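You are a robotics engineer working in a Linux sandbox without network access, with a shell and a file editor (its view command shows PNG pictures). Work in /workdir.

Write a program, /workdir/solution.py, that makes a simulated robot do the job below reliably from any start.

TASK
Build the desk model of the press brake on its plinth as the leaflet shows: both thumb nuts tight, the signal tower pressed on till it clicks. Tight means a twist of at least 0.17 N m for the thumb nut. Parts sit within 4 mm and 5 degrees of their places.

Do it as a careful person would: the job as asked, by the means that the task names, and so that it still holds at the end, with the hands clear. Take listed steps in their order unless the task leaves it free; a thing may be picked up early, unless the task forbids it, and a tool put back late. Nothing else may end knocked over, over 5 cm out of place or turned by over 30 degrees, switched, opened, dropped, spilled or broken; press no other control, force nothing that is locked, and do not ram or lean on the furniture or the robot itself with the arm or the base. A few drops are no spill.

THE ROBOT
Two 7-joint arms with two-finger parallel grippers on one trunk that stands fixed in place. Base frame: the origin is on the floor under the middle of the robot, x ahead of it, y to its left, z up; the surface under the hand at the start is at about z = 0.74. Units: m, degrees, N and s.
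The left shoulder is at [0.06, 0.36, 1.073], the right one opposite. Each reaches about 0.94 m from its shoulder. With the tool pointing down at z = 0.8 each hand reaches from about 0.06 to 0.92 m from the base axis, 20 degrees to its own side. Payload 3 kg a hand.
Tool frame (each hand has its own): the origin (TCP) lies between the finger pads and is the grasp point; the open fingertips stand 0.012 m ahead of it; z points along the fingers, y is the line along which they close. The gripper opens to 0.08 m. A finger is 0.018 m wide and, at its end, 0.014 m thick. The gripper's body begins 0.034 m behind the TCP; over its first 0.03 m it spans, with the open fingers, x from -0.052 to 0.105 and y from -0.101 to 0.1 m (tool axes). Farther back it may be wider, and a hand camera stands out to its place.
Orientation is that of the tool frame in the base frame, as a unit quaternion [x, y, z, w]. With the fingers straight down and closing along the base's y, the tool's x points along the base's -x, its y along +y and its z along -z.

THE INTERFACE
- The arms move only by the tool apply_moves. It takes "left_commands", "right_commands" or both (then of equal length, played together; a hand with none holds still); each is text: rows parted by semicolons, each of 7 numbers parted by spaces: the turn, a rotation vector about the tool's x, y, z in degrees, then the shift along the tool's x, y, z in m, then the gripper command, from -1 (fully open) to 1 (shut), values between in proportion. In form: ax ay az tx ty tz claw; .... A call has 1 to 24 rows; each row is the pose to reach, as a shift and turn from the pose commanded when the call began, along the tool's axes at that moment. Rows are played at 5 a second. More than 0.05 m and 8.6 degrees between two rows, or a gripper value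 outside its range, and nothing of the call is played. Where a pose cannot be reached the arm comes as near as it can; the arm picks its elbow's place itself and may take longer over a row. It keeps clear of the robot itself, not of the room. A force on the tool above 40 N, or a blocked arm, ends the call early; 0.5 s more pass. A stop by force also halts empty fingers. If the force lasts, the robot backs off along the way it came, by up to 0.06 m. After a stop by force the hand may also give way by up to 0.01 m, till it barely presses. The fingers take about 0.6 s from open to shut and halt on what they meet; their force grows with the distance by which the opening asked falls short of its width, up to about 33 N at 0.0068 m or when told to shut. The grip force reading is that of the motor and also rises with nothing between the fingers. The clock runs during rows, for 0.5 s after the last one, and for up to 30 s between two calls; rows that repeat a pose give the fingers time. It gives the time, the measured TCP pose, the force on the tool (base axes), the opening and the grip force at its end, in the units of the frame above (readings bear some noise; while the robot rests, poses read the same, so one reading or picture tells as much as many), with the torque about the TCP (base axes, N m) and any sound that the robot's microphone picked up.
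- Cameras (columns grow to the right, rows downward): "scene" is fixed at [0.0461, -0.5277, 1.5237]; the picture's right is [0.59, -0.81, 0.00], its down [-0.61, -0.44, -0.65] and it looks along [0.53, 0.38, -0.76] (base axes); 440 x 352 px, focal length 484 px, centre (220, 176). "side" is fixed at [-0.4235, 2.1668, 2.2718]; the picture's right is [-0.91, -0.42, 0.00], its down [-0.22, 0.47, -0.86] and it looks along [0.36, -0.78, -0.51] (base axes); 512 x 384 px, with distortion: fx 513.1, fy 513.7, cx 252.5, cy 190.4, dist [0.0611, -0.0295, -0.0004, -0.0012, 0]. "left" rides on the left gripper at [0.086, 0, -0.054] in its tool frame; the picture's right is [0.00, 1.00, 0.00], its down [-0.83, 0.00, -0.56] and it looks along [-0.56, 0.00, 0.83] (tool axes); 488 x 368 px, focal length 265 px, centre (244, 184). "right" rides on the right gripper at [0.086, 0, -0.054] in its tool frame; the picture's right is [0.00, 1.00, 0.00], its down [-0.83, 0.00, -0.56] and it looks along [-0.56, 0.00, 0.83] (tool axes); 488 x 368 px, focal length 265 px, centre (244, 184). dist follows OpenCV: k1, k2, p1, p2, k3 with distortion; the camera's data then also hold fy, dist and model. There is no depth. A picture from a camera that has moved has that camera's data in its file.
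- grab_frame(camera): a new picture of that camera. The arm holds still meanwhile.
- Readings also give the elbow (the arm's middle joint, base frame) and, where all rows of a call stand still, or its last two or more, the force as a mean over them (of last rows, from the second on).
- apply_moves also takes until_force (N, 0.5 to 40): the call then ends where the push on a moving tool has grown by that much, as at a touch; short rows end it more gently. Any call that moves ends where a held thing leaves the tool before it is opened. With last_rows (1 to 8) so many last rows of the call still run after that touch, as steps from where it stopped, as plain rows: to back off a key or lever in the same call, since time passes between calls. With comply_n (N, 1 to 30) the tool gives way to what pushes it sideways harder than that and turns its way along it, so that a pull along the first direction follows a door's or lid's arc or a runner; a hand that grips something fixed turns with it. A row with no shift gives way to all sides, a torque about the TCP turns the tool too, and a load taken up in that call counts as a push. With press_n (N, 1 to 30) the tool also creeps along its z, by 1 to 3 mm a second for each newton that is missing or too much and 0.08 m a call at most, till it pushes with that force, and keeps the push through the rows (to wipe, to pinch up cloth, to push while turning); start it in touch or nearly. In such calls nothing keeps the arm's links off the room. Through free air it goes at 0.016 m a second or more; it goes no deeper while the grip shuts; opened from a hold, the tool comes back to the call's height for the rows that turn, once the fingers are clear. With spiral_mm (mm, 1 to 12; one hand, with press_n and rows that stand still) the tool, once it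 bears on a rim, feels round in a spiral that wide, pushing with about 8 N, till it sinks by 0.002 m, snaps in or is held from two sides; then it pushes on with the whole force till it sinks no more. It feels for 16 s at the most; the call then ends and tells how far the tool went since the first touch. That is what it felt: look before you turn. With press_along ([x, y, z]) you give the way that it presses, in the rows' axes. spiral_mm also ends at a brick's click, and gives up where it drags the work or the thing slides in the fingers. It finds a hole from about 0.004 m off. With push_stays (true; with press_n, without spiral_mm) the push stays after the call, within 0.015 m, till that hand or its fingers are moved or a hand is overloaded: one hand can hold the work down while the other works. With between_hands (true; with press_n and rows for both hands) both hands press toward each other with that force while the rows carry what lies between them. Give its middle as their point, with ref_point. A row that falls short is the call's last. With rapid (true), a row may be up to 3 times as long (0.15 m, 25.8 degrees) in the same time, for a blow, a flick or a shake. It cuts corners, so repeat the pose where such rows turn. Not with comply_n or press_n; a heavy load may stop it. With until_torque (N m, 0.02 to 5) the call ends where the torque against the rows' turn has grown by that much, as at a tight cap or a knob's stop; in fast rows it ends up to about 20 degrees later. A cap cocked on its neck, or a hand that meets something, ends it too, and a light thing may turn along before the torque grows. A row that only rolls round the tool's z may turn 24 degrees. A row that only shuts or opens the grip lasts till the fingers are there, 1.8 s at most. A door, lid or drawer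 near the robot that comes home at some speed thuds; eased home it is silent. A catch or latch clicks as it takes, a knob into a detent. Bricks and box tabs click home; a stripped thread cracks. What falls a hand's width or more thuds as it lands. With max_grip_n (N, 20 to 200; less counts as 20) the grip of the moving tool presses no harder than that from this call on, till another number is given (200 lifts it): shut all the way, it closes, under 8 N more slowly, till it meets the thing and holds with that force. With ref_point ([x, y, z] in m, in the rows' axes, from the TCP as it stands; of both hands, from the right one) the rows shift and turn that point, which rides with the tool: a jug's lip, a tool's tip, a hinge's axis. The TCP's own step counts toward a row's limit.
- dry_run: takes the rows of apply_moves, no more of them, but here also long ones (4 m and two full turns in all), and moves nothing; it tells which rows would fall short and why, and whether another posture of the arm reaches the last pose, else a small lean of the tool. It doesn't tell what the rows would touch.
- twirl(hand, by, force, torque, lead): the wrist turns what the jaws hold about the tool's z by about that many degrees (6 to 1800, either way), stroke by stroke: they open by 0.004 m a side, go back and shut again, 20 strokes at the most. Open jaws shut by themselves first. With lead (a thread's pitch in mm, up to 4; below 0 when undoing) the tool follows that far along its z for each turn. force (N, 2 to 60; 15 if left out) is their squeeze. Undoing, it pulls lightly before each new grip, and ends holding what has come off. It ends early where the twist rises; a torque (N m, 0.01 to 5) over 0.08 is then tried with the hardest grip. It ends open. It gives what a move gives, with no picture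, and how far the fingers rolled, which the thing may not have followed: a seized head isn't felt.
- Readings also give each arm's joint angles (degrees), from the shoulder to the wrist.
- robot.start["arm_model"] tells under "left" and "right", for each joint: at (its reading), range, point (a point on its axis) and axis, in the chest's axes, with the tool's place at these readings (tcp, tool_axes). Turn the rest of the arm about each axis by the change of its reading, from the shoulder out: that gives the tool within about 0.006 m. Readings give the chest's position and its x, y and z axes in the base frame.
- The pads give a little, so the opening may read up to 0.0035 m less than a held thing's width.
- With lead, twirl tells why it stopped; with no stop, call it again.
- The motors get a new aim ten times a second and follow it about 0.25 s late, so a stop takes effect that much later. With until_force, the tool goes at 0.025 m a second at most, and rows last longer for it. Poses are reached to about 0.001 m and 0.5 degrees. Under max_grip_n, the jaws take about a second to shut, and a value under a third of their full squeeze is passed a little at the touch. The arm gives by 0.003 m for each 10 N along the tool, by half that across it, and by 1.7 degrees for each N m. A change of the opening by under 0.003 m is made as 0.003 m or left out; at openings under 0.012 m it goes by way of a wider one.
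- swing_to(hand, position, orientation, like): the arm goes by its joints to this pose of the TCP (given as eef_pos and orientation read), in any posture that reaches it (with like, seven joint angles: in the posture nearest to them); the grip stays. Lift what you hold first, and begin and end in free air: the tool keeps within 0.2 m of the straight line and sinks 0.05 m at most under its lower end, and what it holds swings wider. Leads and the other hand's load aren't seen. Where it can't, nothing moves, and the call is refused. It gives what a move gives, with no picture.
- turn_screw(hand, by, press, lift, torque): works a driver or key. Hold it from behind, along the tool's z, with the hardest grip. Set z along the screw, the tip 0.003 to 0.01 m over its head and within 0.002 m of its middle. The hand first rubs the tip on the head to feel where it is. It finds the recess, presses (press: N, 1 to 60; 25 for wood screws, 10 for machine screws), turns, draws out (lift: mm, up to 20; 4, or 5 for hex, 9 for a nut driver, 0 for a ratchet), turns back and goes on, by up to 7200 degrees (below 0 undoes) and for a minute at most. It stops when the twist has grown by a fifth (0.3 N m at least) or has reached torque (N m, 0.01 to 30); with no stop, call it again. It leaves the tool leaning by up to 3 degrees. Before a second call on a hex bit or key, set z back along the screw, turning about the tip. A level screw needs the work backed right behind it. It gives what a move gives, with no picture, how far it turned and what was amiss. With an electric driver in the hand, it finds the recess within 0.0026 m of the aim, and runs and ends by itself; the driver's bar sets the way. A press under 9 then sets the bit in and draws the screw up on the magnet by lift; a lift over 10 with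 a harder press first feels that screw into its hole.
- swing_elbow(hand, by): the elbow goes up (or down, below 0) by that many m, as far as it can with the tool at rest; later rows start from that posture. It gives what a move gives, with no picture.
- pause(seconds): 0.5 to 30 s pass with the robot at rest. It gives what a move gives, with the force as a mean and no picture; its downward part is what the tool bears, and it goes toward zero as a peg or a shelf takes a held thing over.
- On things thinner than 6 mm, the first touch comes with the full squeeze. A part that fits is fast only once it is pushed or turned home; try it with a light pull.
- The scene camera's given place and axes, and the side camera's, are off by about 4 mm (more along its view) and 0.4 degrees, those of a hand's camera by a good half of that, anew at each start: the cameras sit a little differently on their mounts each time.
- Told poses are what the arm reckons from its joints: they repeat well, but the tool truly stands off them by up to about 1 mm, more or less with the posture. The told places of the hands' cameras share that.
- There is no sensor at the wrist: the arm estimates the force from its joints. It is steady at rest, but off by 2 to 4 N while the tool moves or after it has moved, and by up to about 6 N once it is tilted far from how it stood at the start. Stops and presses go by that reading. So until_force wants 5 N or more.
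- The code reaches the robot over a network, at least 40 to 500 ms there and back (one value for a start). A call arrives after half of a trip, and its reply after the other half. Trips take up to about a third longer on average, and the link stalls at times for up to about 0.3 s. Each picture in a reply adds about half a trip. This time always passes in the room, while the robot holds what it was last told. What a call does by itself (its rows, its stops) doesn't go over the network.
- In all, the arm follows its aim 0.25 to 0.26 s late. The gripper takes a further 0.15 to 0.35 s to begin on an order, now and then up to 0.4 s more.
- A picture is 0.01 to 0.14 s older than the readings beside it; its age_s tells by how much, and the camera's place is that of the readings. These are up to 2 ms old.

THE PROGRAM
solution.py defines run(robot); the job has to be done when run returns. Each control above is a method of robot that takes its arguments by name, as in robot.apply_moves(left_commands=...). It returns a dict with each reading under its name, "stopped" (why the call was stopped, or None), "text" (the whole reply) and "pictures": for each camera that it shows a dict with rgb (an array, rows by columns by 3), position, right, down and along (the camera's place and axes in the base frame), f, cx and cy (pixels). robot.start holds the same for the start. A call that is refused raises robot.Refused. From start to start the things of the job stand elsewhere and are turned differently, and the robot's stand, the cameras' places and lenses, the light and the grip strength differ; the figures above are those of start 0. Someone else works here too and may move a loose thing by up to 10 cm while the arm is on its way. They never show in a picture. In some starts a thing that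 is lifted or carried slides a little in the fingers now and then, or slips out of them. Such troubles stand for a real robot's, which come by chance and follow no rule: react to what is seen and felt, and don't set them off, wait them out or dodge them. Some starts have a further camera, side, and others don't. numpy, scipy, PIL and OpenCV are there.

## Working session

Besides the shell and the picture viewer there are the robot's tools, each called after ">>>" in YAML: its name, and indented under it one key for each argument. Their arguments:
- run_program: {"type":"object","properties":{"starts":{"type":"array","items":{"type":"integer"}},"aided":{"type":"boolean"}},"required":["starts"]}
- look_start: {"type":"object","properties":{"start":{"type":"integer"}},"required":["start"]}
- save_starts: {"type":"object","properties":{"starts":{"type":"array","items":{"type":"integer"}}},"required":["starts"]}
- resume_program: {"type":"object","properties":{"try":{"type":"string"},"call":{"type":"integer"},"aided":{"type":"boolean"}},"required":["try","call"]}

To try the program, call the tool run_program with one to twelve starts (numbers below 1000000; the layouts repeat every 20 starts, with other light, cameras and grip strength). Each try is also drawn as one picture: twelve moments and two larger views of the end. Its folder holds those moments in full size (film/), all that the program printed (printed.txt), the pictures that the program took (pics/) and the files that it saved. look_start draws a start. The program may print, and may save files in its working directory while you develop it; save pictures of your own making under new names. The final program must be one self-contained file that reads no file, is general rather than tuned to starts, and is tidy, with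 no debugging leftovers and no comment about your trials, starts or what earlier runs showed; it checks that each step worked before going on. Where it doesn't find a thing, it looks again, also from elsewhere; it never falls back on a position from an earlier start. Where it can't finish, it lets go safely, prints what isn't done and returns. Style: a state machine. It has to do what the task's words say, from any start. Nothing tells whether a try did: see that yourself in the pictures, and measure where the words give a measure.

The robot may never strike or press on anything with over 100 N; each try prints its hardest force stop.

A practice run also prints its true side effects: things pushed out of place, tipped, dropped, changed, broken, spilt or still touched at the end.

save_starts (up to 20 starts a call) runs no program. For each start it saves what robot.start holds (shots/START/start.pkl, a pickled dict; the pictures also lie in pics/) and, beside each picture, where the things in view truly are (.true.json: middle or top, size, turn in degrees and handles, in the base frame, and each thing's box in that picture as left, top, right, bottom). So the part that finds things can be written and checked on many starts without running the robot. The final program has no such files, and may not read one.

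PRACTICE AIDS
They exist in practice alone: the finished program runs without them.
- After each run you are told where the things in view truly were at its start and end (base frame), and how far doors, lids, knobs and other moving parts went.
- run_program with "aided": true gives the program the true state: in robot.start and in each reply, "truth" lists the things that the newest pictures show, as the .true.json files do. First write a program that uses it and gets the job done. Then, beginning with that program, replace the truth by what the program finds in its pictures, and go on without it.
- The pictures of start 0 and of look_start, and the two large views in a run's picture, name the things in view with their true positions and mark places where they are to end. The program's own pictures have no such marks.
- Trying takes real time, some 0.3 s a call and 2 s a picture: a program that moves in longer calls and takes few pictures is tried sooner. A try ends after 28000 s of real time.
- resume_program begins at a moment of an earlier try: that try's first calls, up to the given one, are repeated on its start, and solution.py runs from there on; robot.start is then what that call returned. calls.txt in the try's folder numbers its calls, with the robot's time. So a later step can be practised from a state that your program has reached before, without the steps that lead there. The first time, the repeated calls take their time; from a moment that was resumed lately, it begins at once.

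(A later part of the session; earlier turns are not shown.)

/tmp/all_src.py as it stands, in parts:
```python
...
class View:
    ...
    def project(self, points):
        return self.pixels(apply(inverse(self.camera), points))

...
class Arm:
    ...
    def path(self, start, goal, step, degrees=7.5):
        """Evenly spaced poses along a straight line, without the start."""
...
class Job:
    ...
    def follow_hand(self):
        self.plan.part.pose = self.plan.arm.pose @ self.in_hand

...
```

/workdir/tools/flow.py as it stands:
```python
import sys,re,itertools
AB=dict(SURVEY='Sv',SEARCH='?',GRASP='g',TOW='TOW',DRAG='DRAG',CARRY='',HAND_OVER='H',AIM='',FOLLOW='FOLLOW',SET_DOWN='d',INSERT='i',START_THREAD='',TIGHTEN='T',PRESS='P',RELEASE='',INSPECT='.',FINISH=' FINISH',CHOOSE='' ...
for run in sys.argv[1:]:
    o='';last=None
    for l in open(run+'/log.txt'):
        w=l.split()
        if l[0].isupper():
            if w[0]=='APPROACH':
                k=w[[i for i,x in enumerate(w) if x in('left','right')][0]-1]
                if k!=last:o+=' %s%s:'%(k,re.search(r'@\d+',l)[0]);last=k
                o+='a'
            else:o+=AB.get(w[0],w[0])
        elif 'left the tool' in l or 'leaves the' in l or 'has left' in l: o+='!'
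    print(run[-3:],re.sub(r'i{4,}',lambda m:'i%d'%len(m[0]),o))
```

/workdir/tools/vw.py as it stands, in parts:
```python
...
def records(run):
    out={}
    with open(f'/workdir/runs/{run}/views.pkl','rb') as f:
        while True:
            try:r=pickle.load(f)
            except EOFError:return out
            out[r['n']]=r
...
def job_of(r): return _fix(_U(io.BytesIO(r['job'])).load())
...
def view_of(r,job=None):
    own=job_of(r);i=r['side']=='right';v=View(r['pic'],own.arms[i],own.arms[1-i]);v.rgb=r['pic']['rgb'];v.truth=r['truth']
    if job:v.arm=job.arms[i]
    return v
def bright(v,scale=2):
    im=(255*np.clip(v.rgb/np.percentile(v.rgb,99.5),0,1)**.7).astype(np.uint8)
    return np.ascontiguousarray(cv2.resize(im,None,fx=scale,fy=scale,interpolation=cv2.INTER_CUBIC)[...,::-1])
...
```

```bash
cd /workdir && cat src/f_plan.py
```

```text
# ---------------------------------------------------------------- planning

PITCHES = (0, 8, -8, 16, -16, 27, -27, 40, -40)
EASES = (0, 8, 14)
SKEWS = [(0, 0), (0, 8), (0, -8), (20, 0), (-20, 0), (0, 15), (0, -15), *itertools.product((20, -20), (15, -15))]
MEETING = (0.58, 0.0, 1.06)
HAND_OVER_COST = 3
HIGHEST_WAY = 1.13
FINGER_ROOM = 16 * MM
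PINCH_ROOM = 10 * MM
SAFE_ROOM = 20 * MM
SLIDE = 25 * MM
HOVER = 45 * MM
DRAG_LENGTH = 45 * MM


class Purpose(Enum):
    FIT = auto()
    SET_ASIDE = auto()
    TOW = auto()
    DRAG = auto()
    HAND_OVER = auto()


@dataclass
class Plan:
    """One arm takes a part at start and brings it to goal, where in a hand-over the sequel begins.

    reach, grip: the tool's pose in the part's frame before and after the fingers shut; a loose part turns to suit them
    pinched: the part is taken as it happens to lie, not by one of its usual grips
    """
    cost: float
    part: Thing
    arm: Arm
    start: np.ndarray
    reach: np.ndarray
    grip: np.ndarray
    width: float
    pinched: bool = False
    purpose: Purpose = None
    goal: np.ndarray = None
    sequel: "Plan" = None

    @property
    def opening(self):
        return self.width + (PINCH_ROOM if self.pinched else FINGER_ROOM)

    @property
    def end(self):
        return self.sequel.end if self.sequel else self.goal


def cheapest(plans):
    return min((plan for plan in plans if plan and plan.cost < np.inf), key=attrgetter("cost"), default=None)


def near(points, frame):
    return points[np.linalg.norm(points[:, :2] - frame[:2, 3], axis=1) < 0.25]


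def clears_palm(kind, grip):
    return apply(inverse(grip), kind.corners)[:, 2].min() > -0.03


def grips(kind, purpose):
    """The cost, the tool's pose in the part's frame and the width of each way to hold it from above, cheapest first."""
    places = HANDLES[kind] if purpose is Purpose.TOW else kind.grips
    pitches = (0,) if purpose is Purpose.FIT and kind is NUT else PITCHES
    flips = (0, 180) if kind.symmetry == 360 or purpose is Purpose.TOW else (0,)
    options = []
    for (rank, (x, z, width, *yaw)), pitch, flip in itertools.product(enumerate(places), pitches, flips):
        grip = tool(np.multiply((x, 0, z + min(abs(pitch) / 8, 3)), MM), sum(yaw) + flip, pitch)
        if clears_palm(kind, grip):
            options.append((0.4 * rank + abs(pitch) / 15, grip, width * MM))
    return sorted(options, key=itemgetter(0))


def tip_height(target, opening, world):
    """How high the fingertips stay above the table and the boards while they shut."""
    reach = opening / 2 + 0.014
    tips = apply(target, list(itertools.product((-0.008, 0.008), np.linspace(-reach, reach, 5), [FINGERTIP])))
    return (tips[:, 2] - floor(tips, world, 2 * MM)).min()


def bite(points):
    """The y of the middle and the width of what the fingers meet among points in the tool's frame; how weak it is."""
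    points = points[(np.abs(points[:, 0]) < 11 * MM) & (np.abs(points[:, 2] - 2 * MM) < 12 * MM)]
    low, high = points[:, 1].min(initial=1), points[:, 1].max(initial=-1)
    points = points[(np.abs(points[:, 0]) < 8 * MM) & (np.abs(points[:, 2] - 3 * MM) < 8 * MM)]
    pads, weakness = [points[np.abs(points[:, 1] - side) < 0.25 * MM][:, ::2] for side in (low, high)], np.inf
    if all(map(len, pads)) and 2 * MM < high - low < FULL_OPENING - PINCH_ROOM:
        first, last = np.maximum(*(pad.min(0) for pad in pads)), np.minimum(*(pad.max(0) for pad in pads))
        if (last - first).min() > -0.5 * MM and (last - first).max() > 4 * MM:
            weakness = 8 * MM / (FINGERTIP - first[1]) + 16 * MM / np.linalg.norm(last - first)
    return (low + high) / 2, high - low, weakness


def eased(target, width, degrees):
    """A pinch of something that lies aslant, turned toward the upright round the tip of its lower finger."""
    side = -np.sign(target[2, 1])
    tip = shift(0, side * width / 2, FINGERTIP)
    return target @ tip @ turn("x", -side * degrees) @ inverse(tip)


def pinches(kind, start, world):
    """For each way to come at a part as it lies: the cost, tool pose and width of its grips, from deep to shallow."""
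    surface = np.vstack([samples[0] for prism in kind.prisms
                         for samples in (prism.edges(UP, 2 * MM), prism.faces(2 * MM))])
    spins = range(0, 90, 15) if not kind.turns and abs(start[2, 2]) > 0.9 else [0]
    for spin, axis, pitch, ease in itertools.product(spins, range(3), PITCHES, EASES):
        closing = (start @ turn("z", spin))[:3, axis]
        if abs(closing[2]) > 0.8 or abs(closing[2]) < np.radians(ease):
            continue
        yaw, roll = np.degrees([np.arctan2(-closing[0], closing[1]), -np.arcsin(closing[2])])
        frame = tool(apply(start, kind.middle), yaw) @ turn("x", roll) @ turn("y", pitch)
        local = apply(inverse(frame) @ start, surface)
        for x in 7 * MM * np.unique(np.round(local[:, 0] / (7 * MM))):
            strip, depths = local[np.abs(local[:, 0] - x) < 11 * MM], {}
            for z in strip[:, 2].min() + np.multiply((12, 6, 0, -5), MM):
                y, width, _ = bite(strip - (x, 0, z))
                height = tip_height(eased(frame @ shift(x, y, z), width, ease), width + PINCH_ROOM, world)
                touch = z - height / frame[2, 2]
                z = min(z, touch + (1.5 if touch + FINGERTIP - strip[:, 2].min() < 8 * MM else -1.5) * MM)
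                y, width, weakness = bite(strip - (x, 0, z))
                if weakness < np.inf:
                    cost = weakness + np.hypot(pitch, roll) / 15 + np.hypot(x, y) / 0.035 + np.sqrt(ease / 2)
                    depths[round(z, 3)] = cost, inverse(start) @ eased(frame @ shift(x, y, z), width, ease), width
            yield list(depths.values())


def room_round(frame, boxes, points):
    """The least distance, up to 3 cm, of the points from the boxes (each a middle and half sizes, in the frame)."""
    room, local = 0.03, apply(inverse(frame), points)
    for middle, half_size in boxes:
        level = local[np.abs(local[:, 2] - middle[2]) < half_size[2] + room]
        room = np.linalg.norm(np.maximum(np.abs(level - middle) - half_size, 0), axis=1).min(initial=room)
    return room


class Planner:
    """Chooses arms, grips and ways that are in reach and clear of everything on the bench."""

    def __init__(self, bench, arms):
        self.bench, self.arms = bench, arms
        self.handy = set()
        self.letdowns = []

    def clearance(self, arm, target, opening, points):
        """The room round the arm. A wall may stand at the table's right edge; a drawn-back elbow swings out to it."""
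        middles, halves = arm.bulk(target, opening)
        _, rightmost, lowest = (apply(target, middles) - halves @ np.abs(target[:3, :3]).T)[6:].min(0)
        x, y, _ = arm.joints(target)[0]
        rightmost = min(rightmost, y - 0.115 - 0.35 * max(0, arm.shoulder[0] + 0.08 - x))
        return min(room_round(target, zip(middles, halves), points),
                   lowest - TABLE_Z, rightmost - self.bench.table[0][1] - 0.01)

    def route(self, arm, goal, load=None):
        """The way up, across and down to the goal, as low as is safe, and its risk, which is 0 for a safe one."""
        points = np.vstack([self.bench.obstacles(load), arm.other.cloud])
        opening, least, way = max(arm.read("opening"), arm.asked_opening), np.inf, None

        def risk(target):
            room = self.clearance(arm, target, opening, points)
            if load:
                box = load.kind.middle, load.kind.extent / 2 + SLIDE * UP
                room = min(room, room_round(target @ inverse(arm.pose) @ load.pose, [box], points))
            return max(0, 1 - room / SAFE_ROOM) ** 2 + 20 * max(0, arm.strain(target) - 1.02)

        heights = np.arange(min(max(arm.aim[2, 3], goal[2, 3]), 1.0), HIGHEST_WAY, 0.025)
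        for inward, height in itertools.product((0, 0.07, 0.14, 0.21), heights):
            tops = [arm.highest(end, height) for end in (arm.aim, goal)]
            if inward:
                hub = np.array([0.55, 0.2 * arm.sign])
                tops[1:1] = [arm.highest(shift(*np.clip(hub - top[:2, 3], -inward, inward)) @ top, height)
                             for top in tops]
            total = sum(risk(step) for a, b in zip(tops, tops[1:]) for step in [a, *arm.path(a, b, 0.03, 15)])
            if total < least:
                least, way = total, tops + [goal]
            if least == 0:
                break
        return way, least

    def is_free(self, arm, target, points):
        return all(arm.strain(step) < 0.95 and self.clearance(arm, step, FULL_OPENING, points) > SAFE_ROOM
                   for step in (target, raised(target, 0.08)))

    def vantage(self, arm, point, yaw, distance=0.17, pitch=0):
        """A pose from which the arm's camera sees the point, as near to the one asked for as can be."""
        points = self.bench.obstacles()
        changes = itertools.product((1, 1.2, 1.45, 1.75, 2.1), range(-180, 180, 15), (0, 12, -12, 25, -25, 45))
        for farther, turned, tipped in sorted(changes, key=lambda c: 3 * c[0] + abs(c[1]) / 30 + abs(c[2]) / 20):
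            target = looking(point, distance * farther, yaw + turned, pitch + tipped)
            if self.is_free(arm, target, points):
                return target
        return arm.rest

    def witness(self, plan):
        """The pose from which the idle hand's camera best sees the part, both in the fingers and at its goal."""
        arm, kind = plan.arm.other, plan.part.kind
        places = (plan.part.pose, plan.goal)
        drop = places[0][2, 3] - places[1][2, 3]
        points = np.vstack([self.bench.obstacles(), plan.arm.cloud, plan.arm.cloud - drop * UP])
        solids = [(plan.arm.pose, hand(plan.width))] + [(thing.pose, thing.kind.prisms) for thing in self.bench.model]
        point = np.mean([apply(place, kind.middle) for place in places], 0)

        def merit(target):
            eye, total = (target @ LENS)[:3, 3], 0.0
            for weight, place in zip((2, 1), places):
                patches, normals = apply(place, kind.patches[::5]), kind.normals[::5] @ place[:3, :3].T
                total += weight * np.log(apparent_areas(patches, normals, eye) @ in_sight(patches, eye, solids) + 1e-5)
            return total + 1.5 * np.log(0.15 + abs(unit(eye - point) @ plan.arm.pose[:3, 1]))

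        targets = []
        for yaw, pitch in itertools.product(range(-180, 180, 15), (0, 15, 30)):
            outward = (looking(point, distance, yaw, pitch) for distance in (0.2, 0.24, 0.28, 0.33, 0.39))
            targets += itertools.islice((target for target in outward if self.is_free(arm, target, points)), 1)
        targets.sort(key=merit, reverse=True)
        return next((target for target in targets if self.route(arm, target)[1] == 0), arm.rest)

    def effort(self, arm, target, opening, points):
        """The cost of working at a pose and of coming straight down to it; infinite where that can't be done."""
        if target[1, 3] * arm.sign < -0.2 or target[2, 2] > -0.45:
            return np.inf
        strain = max(arm.strain(target), arm.strain(raised(target, 0.1)))
        if strain > 1:
            return np.inf
        room = min(self.clearance(arm, withdrawn(target, height), opening, points) for height in (0, 0.025))
        if room < 1.5 * MM:
            return np.inf
        failures = sum((np.abs(target - failed) < (0.1, 0.1, 0.1, 8 * MM)).all() for failed in self.letdowns)
        return (3 * max(0, strain - 0.7) + (max(0, 0.01 - room) / 0.004) ** 2 + abs(arm.twist(target)) / 360
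                + 3 * abs(target[2, 1]) + 2 * failures ** 2)

    def take(self, arm, part, starts, grip, width, points, skews):
        """The first half of a plan: the easiest way for the arm to get the grip on the part, or None."""
        opening = width + FINGER_ROOM

        def option(start, yaw, roll):
            target = start @ grip @ turn("z", yaw) @ turn("x", roll)
            lift = max(0, 2 * MM - tip_height(target, opening, []))
            target = raised(target, lift)
            cost = self.effort(arm, target, opening, points) + lift / 0.004 + (abs(yaw) + abs(roll)) / 3
            return Plan(cost, part, arm, start, inverse(start) @ target, grip, width)

        return next(filter(None, (cheapest(option(start, *skew) for start in starts) for skew in skews)), None)

    def leave(self, plan, purpose, goals, points):
        """The plan with its second half: the easiest of the goals; or None."""
        efforts = [self.effort(plan.arm, goal @ plan.grip, plan.width + RELEASE_ROOM, points) for goal in goals]
        return cheapest(replace(plan, purpose=purpose, goal=goal, cost=plan.cost + effort)
                        for goal, effort in zip(goals, efforts))

    def carry(self, purpose, part, start, goals, points):
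        """The best plan to bring a part from start to one of the goals, or None."""
        kind, at_start, at_goal = part.kind, near(points, start), near(points, goals[0])
        starts = [start] if purpose is Purpose.TOW else kind.alike(start)
        skews = SKEWS if purpose is Purpose.SET_ASIDE else SKEWS[:1]
        best = None
        for (cost, grip, width), arm in itertools.product(grips(kind, purpose), self.arms):
            if best and cost >= best.cost:
                break
            if plan := self.take(arm, part, starts, grip, width, at_start, skews):
                plan.cost += cost
                best = cheapest([best, self.leave(plan, purpose, goals, at_goal)])
        if part.fallen and start is part.pose:
            return cheapest([best] + [self.salvage(arm, purpose, part, goals, at_start, at_goal) for arm in self.arms])
        return best

    def slips_off(self, plan, place):
        """Whether the open fingers come and go without touching the part itself when it is in that place."""
        own = apply(place, plan.part.kind.cloud)
        return all(self.clearance(plan.arm, withdrawn(place @ plan.grip, height), plan.opening, own) > 2 * MM
                   for height in (0, 0.015, 0.03))

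    def pick_ups(self, arm, part, start, points):
        """The first halves of the plans in which the arm picks a part up anyhow, cheapest first."""
        plans = []
        for depths, flip in itertools.product(pinches(part.kind, start, self.bench.things), (0, 180)):
            for cost, pinch, width in depths:
                grip = pinch @ turn("z", flip)
                plan = Plan(cost, part, arm, start, grip, grip, width, pinched=True)
                lift = max(0, 4 * MM - tip_height(start @ grip, plan.opening, self.bench.things))
                plan.cost += self.effort(arm, raised(start @ grip, lift), plan.opening, points)
                if plan.cost < np.inf and self.slips_off(plan, start):
                    plans.append(plan)
                    break
        return sorted(plans, key=attrgetter("cost"))

    def take_overs(self, arm, part, goals, points):
        """The plans in which the arm fits a part that it is given."""
        for cost, grip, width in grips(part.kind, Purpose.FIT):
            if plan := self.leave(Plan(cost, part, arm, None, grip, grip, width), Purpose.FIT, goals, points):
                for turned in (turn("z", degrees) for degrees in range(0, 360, part.kind.symmetry or 90)):
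                    yield replace(plan, reach=turned @ grip, grip=turned @ grip, goal=plan.goal @ turned.T)

    def salvage(self, arm, purpose, part, goals, at_start, at_goal):
        """The best plan in which the arm picks up a fallen part, to be passed on once or twice if need be; or None."""
        firsts, best = self.pick_ups(arm, part, part.pose, at_start), None
        for first in firsts if purpose is Purpose.SET_ASIDE or part.kind is not NUT else []:
            if (plan := self.leave(first, purpose, goals, at_goal)) and self.slips_off(plan, plan.goal):
                best = cheapest([best, replace(plan, cost=plan.cost + lean(plan.grip @ DOWN) / 15)])
        if purpose is Purpose.SET_ASIDE or not firsts:
            return best
        best = self.relay(firsts, self.take_overs(arm.other, part, goals, at_goal), best)
        if not best and (lasts := list(self.take_overs(arm, part, goals, at_goal))):
            aloft = (pose(MEETING) @ turn("y", degrees) @ pose(-part.kind.middle) for degrees in (90, 180, 270))
            middles = [plan for start in aloft for plan in self.pick_ups(arm.other, part, start, at_goal[:0])[:60:2]]
            best = self.relay(firsts, filter(None, (self.relay([middle], lasts) for middle in middles)))
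        return best

    def relay(self, firsts, seconds, best=None):
        """The best of the ways to join one of the first plans to one of the second, unless best is better."""
        for first, second in sorted(itertools.product(firsts, seconds), key=lambda pair: pair[0].cost + pair[1].cost):
            if not best or first.cost + second.cost + HAND_OVER_COST + 2 < best.cost:
                best = cheapest([best, self.meet(first, second)])
        return best

    def meet(self, first, second):
        """The plans joined by a hand-over, the tools in a V and their cameras low; None if the hands would touch."""
        (x1, _, z1), (x2, _, z2) = first.grip[:3, :3].T, second.grip[:3, :3].T
        if z1 @ z2 > 0.3:
            return None
        across, downward = z1 - z2, z1 + z2 + 0.3 * x1 + 0.2 * x2
        facing, _ = Rotation.align_vectors([(0, second.arm.sign, 0), -UP], [across, downward], (9, 1))
        meeting = pose(MEETING, facing.as_matrix()) @ pose(-first.part.kind.middle)
        for arm, target in ((plan.arm, meeting @ plan.grip) for plan in (first, second)):
            if arm.strain(target) > 0.5 or abs(arm.twist(target) * arm.sign + 70) > 115:
                return None
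        cost = first.cost + second.cost + HAND_OVER_COST
        for plan, other, wider in ((second, first, FINGER_ROOM), (first, second, RELEASE_ROOM)):
            target, points = meeting @ plan.grip, other.arm.hull(meeting @ other.grip, other.width)
            for back, extra in ((0, 0), (0, wider), (0.02, wider)):
                room = self.clearance(plan.arm, backed(target, back), plan.width + extra, points)
                if room < 1.5 * MM:
                    return None
                cost += (max(0, 0.01 - room) / 0.006) ** 2
        return replace(first, cost=cost, purpose=Purpose.HAND_OVER, goal=meeting, sequel=replace(second, start=meeting))

    def fit(self, part, start, seat, points):
        return self.carry(Purpose.FIT, part, start, part.kind.alike(self.bench.plinth.pose @ seat), points)

    def free_spots(self, kind, points):
        """Spots on the table with room for a part, the handiest first."""
        spots = np.array(list(itertools.product(np.arange(self.bench.table[0][0] + 0.02 + kind.size / 2, 0.76, 0.02),
                                                np.arange(-0.3, 0.31, 0.02))))
        room = cKDTree(points[:, :2]).query(spots)[0] - kind.size / 2
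        spots, room = spots[room > 0.02], room[room > 0.02]
        one_sided = [max(arm.strain(tool((x, y, TABLE_Z))) for arm in self.arms) > 0.95 or abs(y) > 0.19
                     for x, y in spots]
        return spots[np.argsort(0.05 * np.abs(spots[:, 1]) + 0.1 * np.array(one_sided) - np.minimum(room, 0.07))]

    def refuge(self, plan):
        """Where a held part can be left: where it came from or, if that was the other hand, on the table."""
        kind = plan.part.kind
        if kind.elevation(plan.start) < MODEL_HEIGHT:
            return plan.start
        spot = next(iter(self.free_spots(kind, self.bench.obstacles(plan.part))), (0.55, 0.45))
        return kind.on_table(pose((*spot, 0), plan.goal[:3, :3]))

    def set_aside(self, part, keep_free=None):
        """A plan to stand a loose part on a free spot: off the points to keep free, else one it can be fitted from."""
        bench, kind = self.bench, part.kind
        points, outlook = bench.obstacles(part), bench.outlook(part)
        for spot in self.free_spots(kind, np.vstack([points, outlook if keep_free is None else keep_free]))[:24:3]:
            goals = [kind.on_table(shift(*spot) @ turn("z", yaw)) for yaw in range(0, 360, 30)]
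            plan = self.carry(Purpose.SET_ASIDE, part, part.pose, goals, points)
            if plan and (keep_free is not None or self.fit(part, plan.goal, part.seat, outlook)):
                return plan
        return None

    def drag(self, part):
        """A plan to pull a part that can't be gripped toward free room, with the shut fingertips on it; or None."""
        points, surface = self.bench.obstacles(part), apply(part.pose, part.kind.patches)
        spot = surface[np.linalg.norm(surface - surface.mean(0) - 0.03 * UP, axis=1).argmin()]
        walls, plans = cKDTree(points[points[:, 2] > surface[:, 2].max() - 4 * MM]), []
        points = near(points, part.pose)
        ways = [DRAG_LENGTH * turn("z", degrees)[:3, 0] for degrees in range(0, 360, 20)]
        crowding = [-np.log(np.clip([walls.query(surface + share * way)[0].min() for share in (0.2, 0.4, 0.7, 1)],
                                    2 * MM, 0.2)).sum() for way in ways]
        for arm, yaw, pitch in itertools.product(self.arms, range(0, 360, 20), (0, 20, -20, 40, -40)):
            target = backed(tool(spot + 4 * MM * UP, yaw, pitch), FINGERTIP)
            cost, grip = self.effort(arm, target, 0, points) + abs(pitch) / 30, inverse(part.pose) @ target
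            for way, crowded in zip(ways, crowding):
                if cost < np.inf and self.bench.is_on_table(spot + 2 * way):
                    total = cost + 2 * crowded + way[0] / 0.02 + self.effort(arm, pose(way) @ target, 0, points)
                    plans.append(Plan(total, part, arm, part.pose, grip, grip, width=0, pinched=True,
                                      purpose=Purpose.DRAG, goal=pose(way) @ part.pose))
        return cheapest(plans)

    def overreach(self, plinth_pose):
        """The greatest strain that a part still to be fitted would ask of its arm with the plinth there."""
        strains = [0]
        for part in self.bench.parts:
            if not part.fitted:
                arms = [arm for arm, rack in zip(self.arms, self.bench.racks) if part.rack in (rack, None)]
                targets = [tool(apply(plinth_pose @ part.seat, (x * MM, 0, z * MM))) for x, z, *_ in part.kind.grips]
                strains.append(min(max(arm.strain(target), arm.strain(raised(target, 0.1)))
                                   for arm in arms for target in targets))
        return max(strains)

    def tow(self):
        """A plan to slide the plinth into reach by a plate that stands in it, or first to clear its way."""
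        bench, plinth = self.bench, self.bench.plinth
        others = [thing for thing in bench.things if thing.pose is not None and thing not in bench.model]
        options = []
        for way in itertools.product(np.arange(-0.2, 0.001, 0.01), np.arange(-0.1, 0.101, 0.01), [0]):
            on_table = plinth.cloud[:, 0].min() + way[0] > bench.table[0][0]
            if on_table and self.overreach(pose(way) @ plinth.pose) < 0.9:
                stages = [inverse(pose(np.multiply(way, part)) @ plinth.pose) for part in (0.33, 0.67, 1)]
                hit = [thing for thing in others if any(
                    (np.abs(apply(stage, thing.cloud)[:, :2]) < PLINTH.corners.max(0)[:2] + 0.012).all(1).any()
                    for stage in stages)]
                if all(thing in bench.parts and not thing.rack for thing in hit):
                    options.append((np.linalg.norm(way) + 0.06 * len(hit), way, hit))
        if not options:
            return None
        _, way, hit = min(options, key=itemgetter(0))
        handle, points = bench.model[-1], bench.obstacles(*bench.model, *hit)
        plan = self.carry(Purpose.TOW, handle, handle.pose, [pose(way) @ handle.pose], points)
        if plan and hit:
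            return self.set_aside(hit[0], np.vstack([plinth.cloud + np.multiply(way, part) for part in (0.5, 1)]))
        return plan

    def prepare(self):
        """A plan to move a loose part that would be out of the hands' reach when its turn comes."""
        for part in self.bench.parts:
            if part.berth is None and part.pose is not None and not part.fitted and part not in self.handy:
                if self.fit(part, part.pose, part.seat, self.bench.outlook(part)):
                    self.handy.add(part)
                elif plan := self.set_aside(part):
                    return plan
        return None

    def next_plan(self, parts):
        """What to do next toward fitting the given parts, which belong to one step."""
        bench = self.bench
        if len(bench.model) == 3 and self.overreach(bench.plinth.pose) > 0.96 and (plan := self.tow()):
            return plan
        if len(bench.model) > 2 and (plan := self.prepare()):
            return plan
        for part in sorted(parts, key=attrgetter("fallen"), reverse=True):
            twins = [twin for twin in parts if twin.kind is part.kind and twin.fallen >= part.fallen]
            if plan := cheapest(self.fit(twin, twin.pose, part.seat, bench.obstacles(twin)) for twin in twins):
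                part.seat = plan.part.seat
                plan.part.seat = inverse(bench.plinth.pose) @ plan.end
                return plan
        if len(bench.model) == 2 and self.overreach(bench.plinth.pose) > 0.9 and (plan := self.tow()):
            return plan
        return cheapest(self.drag(part) for part in parts if not part.rack)
```

```bash
cd /workdir && cat tools/dieflip.py tools/vw.py; python tools/flow.py runs/028_start271 | tail -40 | cut -c1-400
```

```text
import sys;sys.path[:0]=['/workdir/tools']
from vw import *
cv2.setNumThreads(1)
def both(B,die,vs,p):
    m=p@pose(DIE.middle);o=[]
    for a in(0,180):
        B.sighting(die,vs,m@turn('x',a)@pose(-DIE.middle),slack(2,1,3,1,2,1),m);L=outlines([die],vs,B.things);due=sum(l.weights.sum() for l in L);e=edge_match([die],vs,B.things);o.append([e,e*due**.5,e*due])
    return np.array(o[0])/o[1]
if __name__=='__main__':
  for d in sorted(glob.glob('runs/02[1-3]*/views.pkl')+glob.glob('runs/01[789]*/views.pkl'),reverse=True)[:24:2]+['runs/022_start183/','runs/018_start125/','runs/018_start139/']:
    run=d.split('/')[1];R=records(run);o=[]
    for n,r in R.items():
        if r['state'] in('aim','hand_over','approach') and n+2 in R and n<70:
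            j=job_of(r)
            if j.plan.part.kind is DIE and r['side']==j.plan.arm.side:
                k=1 if r['state']=='approach' else 2;vs=[view_of(R[n+i]) for i in range(k)];B=j.bench;die=j.plan.part
                if k==2:
                    j.follow_hand()
                    if r['state']=='aim':B.locate_model(*vs)
                    B.check_hold(die,vs,j.plan.arm.pose,j.plan.pinched)
                elif not B.recognise(die,vs): continue
                o.append('%s %s'%(r['state'][:3],both(B,die,vs,die.pose)))
    print(run,*o,flush=True)
"""helpers to load the views of a dev run"""
import sys,io;sys.path[:0]=['/workdir/tools']
from data import *
import data as _d
class _U(pickle.Unpickler):
    def persistent_load(s,p): return None if p[0]=='robot' else vars(_d)[p[1]] if p[0]=='g' else vars(_d)[p[0]][p[1]]
def records(run):
    out={}
    with open(f'/workdir/runs/{run}/views.pkl','rb') as f:
        while True:
            try:r=pickle.load(f)
            except EOFError:return out
            out[r['n']]=r
def _fix(j):
    for a in j.arms: vars(a).setdefault('woods',[])
    return j
def job_of(r): return _fix(_U(io.BytesIO(r['job'])).load())
def ck(run,n=None):
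    fs=sorted(glob.glob(f'/workdir/runs/{run}/ck_*.pkl'),key=lambda f:int(f.split('_')[-1][:-4]))
    return _fix(_U(open(fs[0] if n is None else f'/workdir/runs/{run}/ck_{n}.pkl','rb')).load())
def view_of(r,job=None):
    own=job_of(r);i=r['side']=='right';v=View(r['pic'],own.arms[i],own.arms[1-i]);v.rgb=r['pic']['rgb'];v.truth=r['truth']
    if job:v.arm=job.arms[i]
    return v
def bright(v,scale=2):
    im=(255*np.clip(v.rgb/np.percentile(v.rgb,99.5),0,1)**.7).astype(np.uint8)
    return np.ascontiguousarray(cv2.resize(im,None,fx=scale,fy=scale,interpolation=cv2.INTER_CUBIC)[...,::-1])
if __name__=='__main__':
    R=records(sys.argv[1]);ims=[]
    for a in sys.argv[2:]:
        n=int(a.rstrip('o'));v=view_of(R[n]);sc=2 if len(sys.argv)<5 else 1
        if a.endswith('o'):
            B=job_of(R.get(n+1,R[n])).bench;ims.append(draw(v,[t for t in B.things if t.pose is not None],scale=sc,crop=False))
        else: ims.append(bright(v,sc))
    k=2 if len(ims)<5 else 3
    while len(ims)%k and len(ims)>1: ims.append(ims[0]*0)
    cv2.imwrite('/workdir/view/v.png',np.vstack([np.hstack(ims[i:i+k]) for i in range(0,len(ims),k)]))
271 Sv gauge@54:agi. bed@74:agi. die@95:ag!?? housing@132:agd die@152:agHi. frame@184:agi.agi. ram@221:agi. bar@241:agi. housing@263:ag(DROP)?agi.agi. cover@323:ag(DROP)??agi. nut@370:ag(DROP)??agHiT.T.T. FINISH
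```

```bash
cd /workdir && grep -n "nut" runs/028_start271/log.txt | cut -c1-260 | head -40; python - <<'E'
import sys;sys.path[:0]=['/workdir/tools']
from vw import *
R=records('028_start271')
print([(n,r['state'],r['side'][0]) for n,r in R.items() if n>85])
E
```

```text
97:     search thumb nut (array([ 0.39, -0.22,  0.75]), 1, array([0., 0., 1.]), np.float64(0.79), 'truth-est [0.69 0.51 0.35] yaw 0 tilt 0') 0.8s
98:     search thumb nut (array([0.42, 0.02, 0.75]), 1, array([0., 0., 1.]), np.float64(0.75), 'truth-est [0.44 1.43 0.35] yaw -0 tilt 0') 0.6s
910:APPROACH FIT thumb nut right cost 3.3 pitch 0 grip [ 0.  0. 15.] w 24 up [0. 0. 1.] @370 t=948 cpu=116
914:     align thumb nut 1 [ 0.07  0.3   0.    0.    0.   -0.  ] e 0.71 c 0.94 truth-est [0.62 0.22 0.35] yaw 0 tilt 0
915:GRASP thumb nut @372 t=954 cpu=116
922:DROP thumb nut @375
931:SEARCH thumb nut @379 t=969 cpu=116
956:     search thumb nut (array([0.42, 0.01, 0.75]), -109, array([ 0.5 , -0.  , -0.87]), np.float64(0.48), 'truth-est [ 2.52 -0.83  7.35] yaw 0 tilt 0') 4.6s
957:SEARCH thumb nut @395 t=996 cpu=121
983:     search thumb nut (array([0.42, 0.02, 0.75]), -19, array([ 0.19,  0.  , -0.98]), np.float64(0.53), 'truth-est [-0.74  0.52  6.11] yaw -0 tilt 0') 4.8s
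985:APPROACH HAND_OVER thumb nut right cost 16.0 pitch 8 grip [0.07 0.   5.3 ] w 23 up [ 0.19  0.   -0.98] @411 t=1032 cpu=141
996:     align thumb nut 1 [ 0.67  0.25  0.13 -0.   -0.    0.  ] e 0.52 c 0.92 truth-est [-1.4   0.27  5.98] yaw -0 tilt 0
997:GRASP thumb nut @417 t=1069 cpu=141
1006:CARRY thumb nut @421 t=1081 cpu=141
1014:HAND_OVER thumb nut @425 t=1092 cpu=141
1023:     align thumb nut 1 [-0.25 -0.23  1.05  0.04 -0.05  0.01] e 0.41 c 0.87 truth-est [-1.99  0.16  5.01] yaw -0 tilt 97
1024:     align thumb nut 1 [ 0.56 -0.39  0.96  0.02 -9.14  0.  ] e 0.51 c 0.83 truth-est [-0.91  0.32  5.4 ] yaw 0 tilt 97
1025:     align thumb nut 1 [ 0.11 -0.23  0.04 -0.01 -0.76  0.  ] e 0.55 c 0.83 truth-est [-0.86  0.55  5.37] yaw -0 tilt 97
1026:     align thumb nut 1 [ 0.04  0.1   0.04 -0.   -0.   -0.  ] e 0.69 c 0.84 truth-est [-0.9   0.45  5.33] yaw -0 tilt 97
1035:CARRY thumb nut @434 t=1111 cpu=141
1047:AIM thumb nut @440 t=1131 cpu=142
1056:     align thumb nut 1 [ 0.27 -0.03 -0.66 -0.12 -0.03  0.  ] e 0.60 c 0.81 truth-est [-0.61 -0.01  4.77] yaw 0 tilt 179
1057:     align thumb nut 1 [ 0.24 -0.7  -0.8  -1.55 -0.02 -0.  ] e 0.61 c 0.81 truth-est [-0.58  0.36  4.91] yaw 0 tilt 179
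1058:     align thumb nut 1 [ 0.   -0.74 -0.57 -0.21 -0.01 -0.  ] e 0.61 c 0.82 truth-est [-0.58  1.06  5.49] yaw 0 tilt 179
1059:INSERT thumb nut @442 t=1131 cpu=143
1066:START_THREAD thumb nut @445 t=1139 cpu=143
1075:TIGHTEN thumb nut @449 t=1156 cpu=144
1240:RELEASE thumb nut @531 t=1355 cpu=144
1245:INSPECT thumb nut @533 t=1358 cpu=144
1255:     align thumb nut 1 [ 0.42 -0.23  0.2   0.12  0.06 -0.  ] e 0.53 c 0.77 truth-est [-0.57  0.89  0.07] yaw -0 tilt 180
1256:     align thumb nut 1 [ 0.55 -0.3  -5.28 -2.71 -1.03 -0.  ] e 0.80 c 0.87 truth-est [-0.47  0.36  5.6 ] yaw -0 tilt 180
1257:TIGHTEN thumb nut @537 t=1370 cpu=146
1422:RELEASE thumb nut @619 t=1572 cpu=146
1427:INSPECT thumb nut @621 t=1576 cpu=146
1437:     align thumb nut 1 [-0.86  1.66 -0.82 -0.35 -0.16  0.  ] e 0.66 c 0.80 truth-est [ 0.37 -2.87  1.09] yaw -0 tilt 180
1438:     align thumb nut 1 [ 0.2  -1.65 -5.25 -2.36 -0.3   0.  ] e 0.77 c 0.87 truth-est [-0.65 -0.01  5.55] yaw -0 tilt 180
1439:TIGHTEN thumb nut @625 t=1587 cpu=148
1604:RELEASE thumb nut @707 t=1790 cpu=149
1609:INSPECT thumb nut @709 t=1794 cpu=149
1619:     align thumb nut 1 [ 0.49 -0.27  0.22  0.05  0.07 -0.  ] e 0.54 c 0.74 truth-est [-0.53  1.07 -0.  ] yaw -0 tilt 180
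[(86, 'search', 'r'), (87, 'search', 'r'), (88, 'search', 'r'), (89, 'search', 'r'), (90, 'search', 'r'), (91, 'search', 'r'), (92, 'approach', 'r'), (93, 'aim', 'r'), (94, 'aim', 'l'), (95, 'inspect', 'r'), (96, 'inspect', 'l'), (97, 'approach', 'r'), (98, 'search', 'r'), (99, 'search', 'r'), (100, 'search', 'r'), (101, 'search', 'r'), (102, 'search', 'l'), (103, 'search', 'l'), (104, 'search', 'l'), (105, 'search', 'l'), (106, 'approach', 'r'), (107, 'hand_over', 'r'), (108, 'hand_over', 'l'), (109, 'aim', 'l'), (110, 'aim', 'r'), (111, 'inspect', 'l'), (112, 'inspect', 'r'), (113, 'inspect', 'l'), (114, 'inspect', 'r'), (115, 'inspect', 'l'), (116, 'inspect', 'r')]
```

```bash
cd /workdir && cat > tools/crop.py <<'E'
import sys;sys.path[:0]=['/workdir/tools']
from vw import *
run=sys.argv[1];R=records(run);name=sys.argv[2];ims=[]
half=int(sys.argv[3])
for a in sys.argv[4:]:
    n=int(a);v=view_of(R[n]);j=job_of(R[n])
    th=j.sought if R[n]['state']=='search' else j.plan.part
    if R[n]['state'] in('aim','hand_over'): j.follow_hand()
    p=th.middle if th.pose is not None else None
    u=v.project(p[None])[0].round().astype(int)
    im=bright(v,1);im=cv2.copyMakeBorder(im,half,half,half,half,0)
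    u=np.clip(u,0,(487,367))
    c=im[u[1]:u[1]+2*half,u[0]:u[0]+2*half]
    c=cv2.resize(c,(300,300),interpolation=cv2.INTER_CUBIC);cv2.putText(c,a,(5,20),0,.6,(255,255,255),2);ims.append(c)
while len(ims)%4: ims.append(ims[0]*0)
cv2.imwrite('view/v.png',np.vstack([np.hstack(ims[i:i+4]) for i in range(0,len(ims),4)]))
E
python tools/crop.py 028_start271 nut 45 98 99 100 101 102 103 104 105 106 107 108 110; python - <<'E'
import sys;sys.path[:0]=['/workdir/tools']
from vw import *
R=records('028_start271')
for n in (97,98,102,106,107,109):
    print(n,[t for t in R[n]['truth'] if 'nut' in t['name']])
E
```

```text
97 [{'name': 'thumb nut', 'centre': [0.422, 0.019, 0.747], 'size': [0.024, 0.024, 0.014], 'yaw': 77.0, 'tilt': 0, 'foot_top_z': [0.74, 0.754]}, {'name': 'thumb nut', 'centre': [0.387, -0.22, 0.747], 'size': [0.024, 0.024, 0.014], 'yaw': 117.0, 'tilt': 0, 'foot_top_z': [0.74, 0.754]}]
98 [{'name': 'thumb nut', 'centre': [0.422, 0.019, 0.747], 'size': [0.024, 0.024, 0.014], 'yaw': 77.0, 'tilt': 0, 'foot_top_z': [0.74, 0.754]}, {'name': 'thumb nut', 'centre': [0.425, -0.331, 0.747], 'size': [0.024, 0.024, 0.014], 'yaw': -110.0, 'tilt': 180, 'foot_top_z': [0.74, 0.754]}]
102 [{'name': 'thumb nut', 'centre': [0.422, 0.019, 0.747], 'size': [0.024, 0.024, 0.014], 'yaw': 77.0, 'tilt': 0, 'foot_top_z': [0.74, 0.754]}, {'name': 'thumb nut', 'centre': [0.425, -0.331, 0.747], 'size': [0.024, 0.024, 0.014], 'yaw': -110.0, 'tilt': 180, 'foot_top_z': [0.74, 0.754]}]
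106 [{'name': 'thumb nut', 'centre': [0.422, 0.019, 0.747], 'size': [0.024, 0.024, 0.014], 'yaw': 77.0, 'tilt': 0, 'foot_top_z': [0.74, 0.754]}, {'name': 'thumb nut', 'centre': [0.425, -0.331, 0.747], 'size': [0.024, 0.024, 0.014], 'yaw': -110.0, 'tilt': 180, 'foot_top_z': [0.74, 0.754]}]
107 [{'name': 'thumb nut', 'centre': [0.579, 0.007, 1.062], 'size': [0.024, 0.024, 0.014], 'yaw': 179.0, 'tilt': 97, 'foot_top_z': [1.044, 1.079]}, {'name': 'thumb nut', 'centre': [0.425, -0.331, 0.747], 'size': [0.024, 0.024, 0.014], 'yaw': -110.0, 'tilt': 180, 'foot_top_z': [0.74, 0.754]}]
109 [{'name': 'thumb nut', 'centre': [0.607, 0.055, 0.924], 'size': [0.024, 0.024, 0.014], 'yaw': 174.0, 'tilt': 179, 'foot_top_z': [0.917, 0.932]}, {'name': 'thumb nut', 'centre': [0.425, -0.331, 0.747], 'size': [0.024, 0.024, 0.014], 'yaw': -110.0, 'tilt': 180, 'foot_top_z': [0.74, 0.754]}]
```

View /workdir/view/v.png

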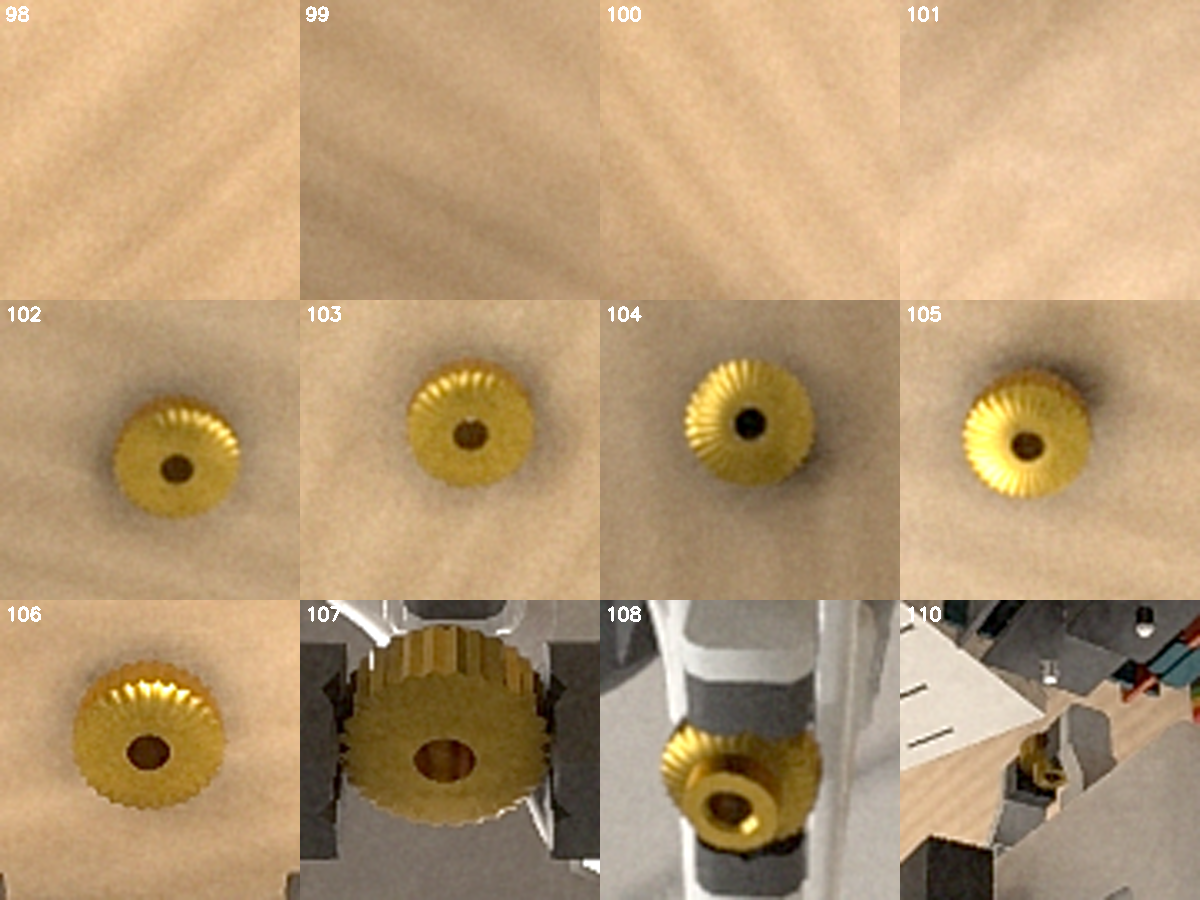

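```bash
cd /workdir && cat tools/realhunt.py tools/ed.py; grep -n "search back gauge" runs/028_start261/log.txt | cut -c1-220
```

```text
"""replays the close searches of the dev runs: realhunt.py K N"""
import sys,time;sys.path[:0]=['/workdir/tools']
from vw import *
cv2.setNumThreads(1)
def err(k,A,B): return min(np.linalg.norm(apply(a-B,k.corners),axis=1).max() for a in k.alike(A))*1e3
runs=[d.split('/')[1] for d in sorted(glob.glob('runs/02*/log.txt')+glob.glob('runs/01[789]*/log.txt'),reverse=True) if 'SEARCH' in open(d).read()]
for run in runs[int(sys.argv[1])::int(sys.argv[2])]:
    R=records(run);n=1;L=open(f'runs/{run}/log.txt').read().split('\nSEARCH')[1:]
    for seg in L:
        import re
        seg=re.split(r'\n[A-Z]{3}',seg)[0];ns=[int(x) for x in re.findall(r' view (\d+)',seg)]
        if len(ns)!=4: continue
        try: j=job_of(R[ns[-1]])
        except Exception as e: continue
        B=j.bench;p=j.sought
        if p not in B.parts or p.pose is None: continue
        vs=[view_of(R[n]) for n in ns];was=[b.pose for b in(B.plinth,*B.racks)];sc=[round(B.match([b],vs),2) for b in(B.plinth,*B.racks) if np.linalg.norm(b.cloud-p.middle,axis=1).min()<.05]
        B.track_boards(p.middle,vs);mv=max(gap(a,b.pose)[0] for a,b in zip(was,(B.plinth,*B.racks)))
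        ok=B.search(p,vs,B.astray,GOOD_MATCH);o=''
        if ok:
            T=[u for v in vs for u in v.truth or [] if u['name'].endswith(p.kind.name)]
            if T: u=min(T,key=lambda u:np.linalg.norm(u['centre']-p.middle));d=np.linalg.norm(u['centre']-p.middle)*1e3;o='%s d %.0f tilt %.0f/%s'%('BAD' if d>6 else '',d,lean(p.pose),u['tilt'])
            o+=' m %.2f'%B.match([p],vs)+(' over %s'%B.is_overturned(p,vs) if p.kind is DIE else '')
            if ns[-1]+1 in R and (q:=job_of(R[ns[-1]+1]).bench.parts[B.parts.index(p)].pose) is not None: o+=' old %.0f'%err(p.kind,p.pose,q)
        print(run[:3],run[9:],ns[0],p.kind.name.split()[-1],o or 'NOTFOUND',*sc,'MOVED %.0f'%(mv*1e3) if mv else '',flush=True)
def sub(p,a,b,n=1):
    p='/workdir/'+p;s=open(p).read();assert s.count(a)>=1,(p,a);open(p,'w').write(s.replace(a,b) if n==0 else s.replace(a,b,n))
def between(p,a,b,new):
    p='/workdir/'+p;s=open(p).read();i=s.index(a);j=s.index(b,i) if b else len(s);open(p,'w').write(s[:i]+new+s[j:])
142:     search back gauge None 5.5s
193:     search back gauge (array([0.6 , 0.14, 0.78]), 45, array([ 0.25, -0.96,  0.08]), np.float64(0.3), 'truth-est [ 54.37  11.8  -20.17] yaw -30 tilt 76') 7.6s
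219:     search back gauge None 4.1s
253:     search back gauge (array([0.58, 0.2 , 0.79]), 118, array([ 0.04,  0.1 , -0.99]), np.float64(0.29), 'truth-est [ 7.73 63.2  16.96] yaw -103 tilt 76') 7.9s
273:     search back gauge None 4.5s
312:     search back gauge (array([0.6 , 0.15, 0.77]), -125, array([-0.07,  0.99,  0.1 ]), np.float64(0.3), 'truth-est [-54.35   7.37 -17.91] yaw 140 tilt 76') 7.9s
338:     search back gauge None 4.5s
383:     search back gauge (array([0.6 , 0.14, 0.76]), -122, array([-0.03,  0.99,  0.1 ]), np.float64(0.29), 'truth-est [-55.93  12.79 -16.56] yaw 137 tilt 76') 8.8s
409:     search back gauge None 4.5s
443:     search back gauge (array([0.61, 0.17, 0.76]), -107, array([0.05, 0.98, 0.19]), np.float64(0.24), 'truth-est [-20.11  19.56 -21.27] yaw 122 tilt 76') 8.1s
460:     search back gauge None 4.4s
496:     search back gauge (array([0.6 , 0.15, 0.77]), -124, array([-0.16,  0.92,  0.35]), np.float64(0.3), 'truth-est [-52.71  10.93 -19.3 ] yaw 139 tilt 76') 8.4s
516:     search back gauge None 4.7s
552:     search back gauge (array([0.6 , 0.15, 0.77]), -124, array([0.  , 0.99, 0.13]), np.float64(0.3), 'truth-est [-55.24  12.38 -14.6 ] yaw 139 tilt 76') 8.2s
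```

```bash
cd /workdir && python - <<'E'
import sys;sys.path[:0]=['/workdir/tools']
from vw import *
R=records('028_start261')
print([(n,r['state'][:3],r['side'][0]) for n,r in R.items() if 18<n<60])
print([t for t in R[20]['truth'] if 'gauge' in t['name']])
E
python tools/vw.py 028_start261 20 21 22 23
```

```text
[(19, 'app', 'l'), (20, 'sea', 'l'), (21, 'sea', 'l'), (22, 'sea', 'l'), (23, 'sea', 'l'), (24, 'sea', 'l'), (25, 'sea', 'l'), (26, 'sea', 'l'), (27, 'sea', 'l'), (28, 'sea', 'r'), (29, 'sea', 'r'), (30, 'sea', 'r'), (31, 'sea', 'r'), (32, 'sea', 'l'), (33, 'sea', 'l'), (34, 'sea', 'l'), (35, 'sea', 'l'), (36, 'sea', 'l'), (37, 'sea', 'l'), (38, 'sea', 'l'), (39, 'sea', 'l'), (40, 'sea', 'r'), (41, 'sea', 'r'), (42, 'sea', 'r'), (43, 'sea', 'r'), (44, 'sea', 'l'), (45, 'sea', 'l'), (46, 'sea', 'l'), (47, 'sea', 'l'), (48, 'sea', 'l'), (49, 'sea', 'l'), (50, 'sea', 'l'), (51, 'sea', 'l'), (52, 'sea', 'r'), (53, 'sea', 'r'), (54, 'sea', 'r'), (55, 'sea', 'r'), (56, 'sea', 'l'), (57, 'sea', 'l'), (58, 'sea', 'l'), (59, 'sea', 'l')]
[{'name': 'model back gauge', 'centre': [0.645, 0.182, 0.778], 'size': [0.088, 0.016, 0.063], 'yaw': 15.0, 'tilt': 76, 'foot_top_z': [0.746, 0.81]}]
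```

View /workdir/view/v.png

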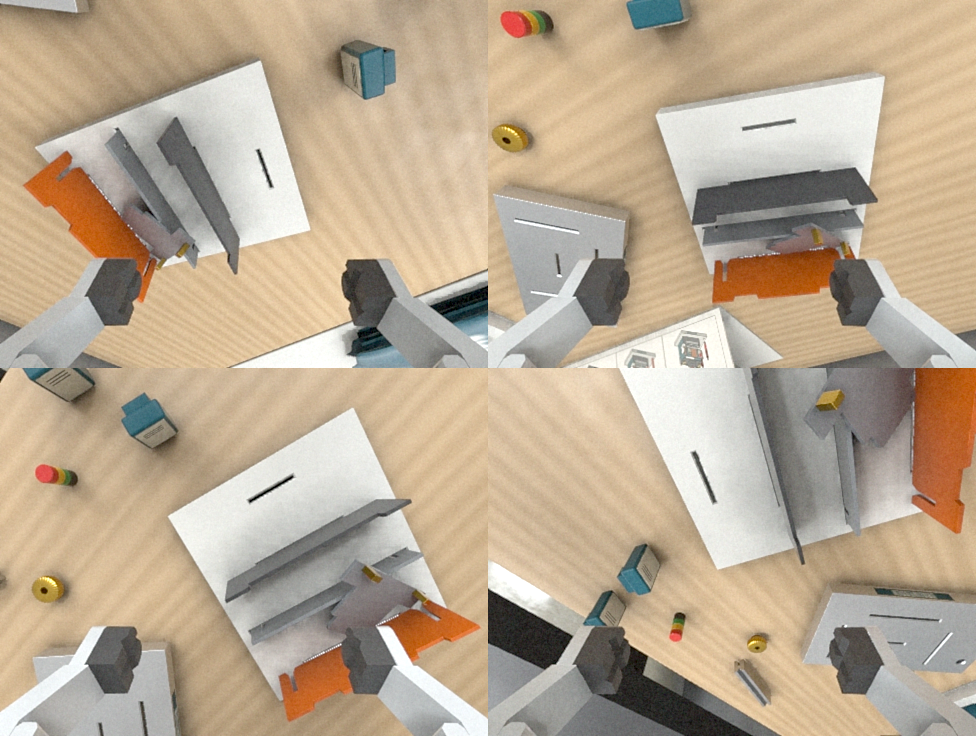

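```bash
cd /workdir && cat > /tmp/c.py <<'E'
import sys;sys.path[:0]=['/workdir/tools']
from vw import *
R=records('028_start261')
pal=np.array([[120,170,220],[128,128,128],[0,0,0],[0,0,0],[160,130,0],[0,200,0],[0,0,255],[0,255,255],[200,255,255]])
ims=[]
for n in (22,32,33,34,35,44):
    v=view_of(R[n]);im=bright(v,1);m=np.zeros_like(im)
    for c in (8,0,6,7,4,5,1): m[v.colours[...,c]]=pal[c]
    u=v.project(np.array([[.645,.182,.778]]))[0].round().astype(int)
    logs=np.log(cv2.GaussianBlur(v.image,(0,0),.8)+3);sh=np.dstack([logs[...,0]-logs[...,1],logs[...,1]-logs[...,2],logs[...,1]])
    w=v.arm.woods;d=sh-(*np.median(w,0)[:2],w[-1][2])
    print(n,u,d[u[1]-2:u[1]+3,u[0]-2:u[0]+3].mean((0,1)))
    o=[]
    for x in(im,m):
        x=cv2.copyMakeBorder(x,80,80,80,80,0)[u[1]:u[1]+160,u[0]:u[0]+160];o.append(cv2.resize(x,(240,240),interpolation=cv2.INTER_NEAREST))
    ims.append(np.vstack(o))
cv2.imwrite('view/v.png',np.hstack(ims))
E
python /tmp/c.py
```

```text
22 [371 243] [-0.06 -0.28 -0.67]
32 [198 197] [-0.1  -0.27 -0.66]
33 [287 197] [-0.   -0.26 -0.77]
34 [309 189] [-0.08 -0.28 -0.73]
35 [300  90] [-0.08 -0.27 -0.6 ]
44 [209 201] [ 0.04 -0.27 -0.92]
```

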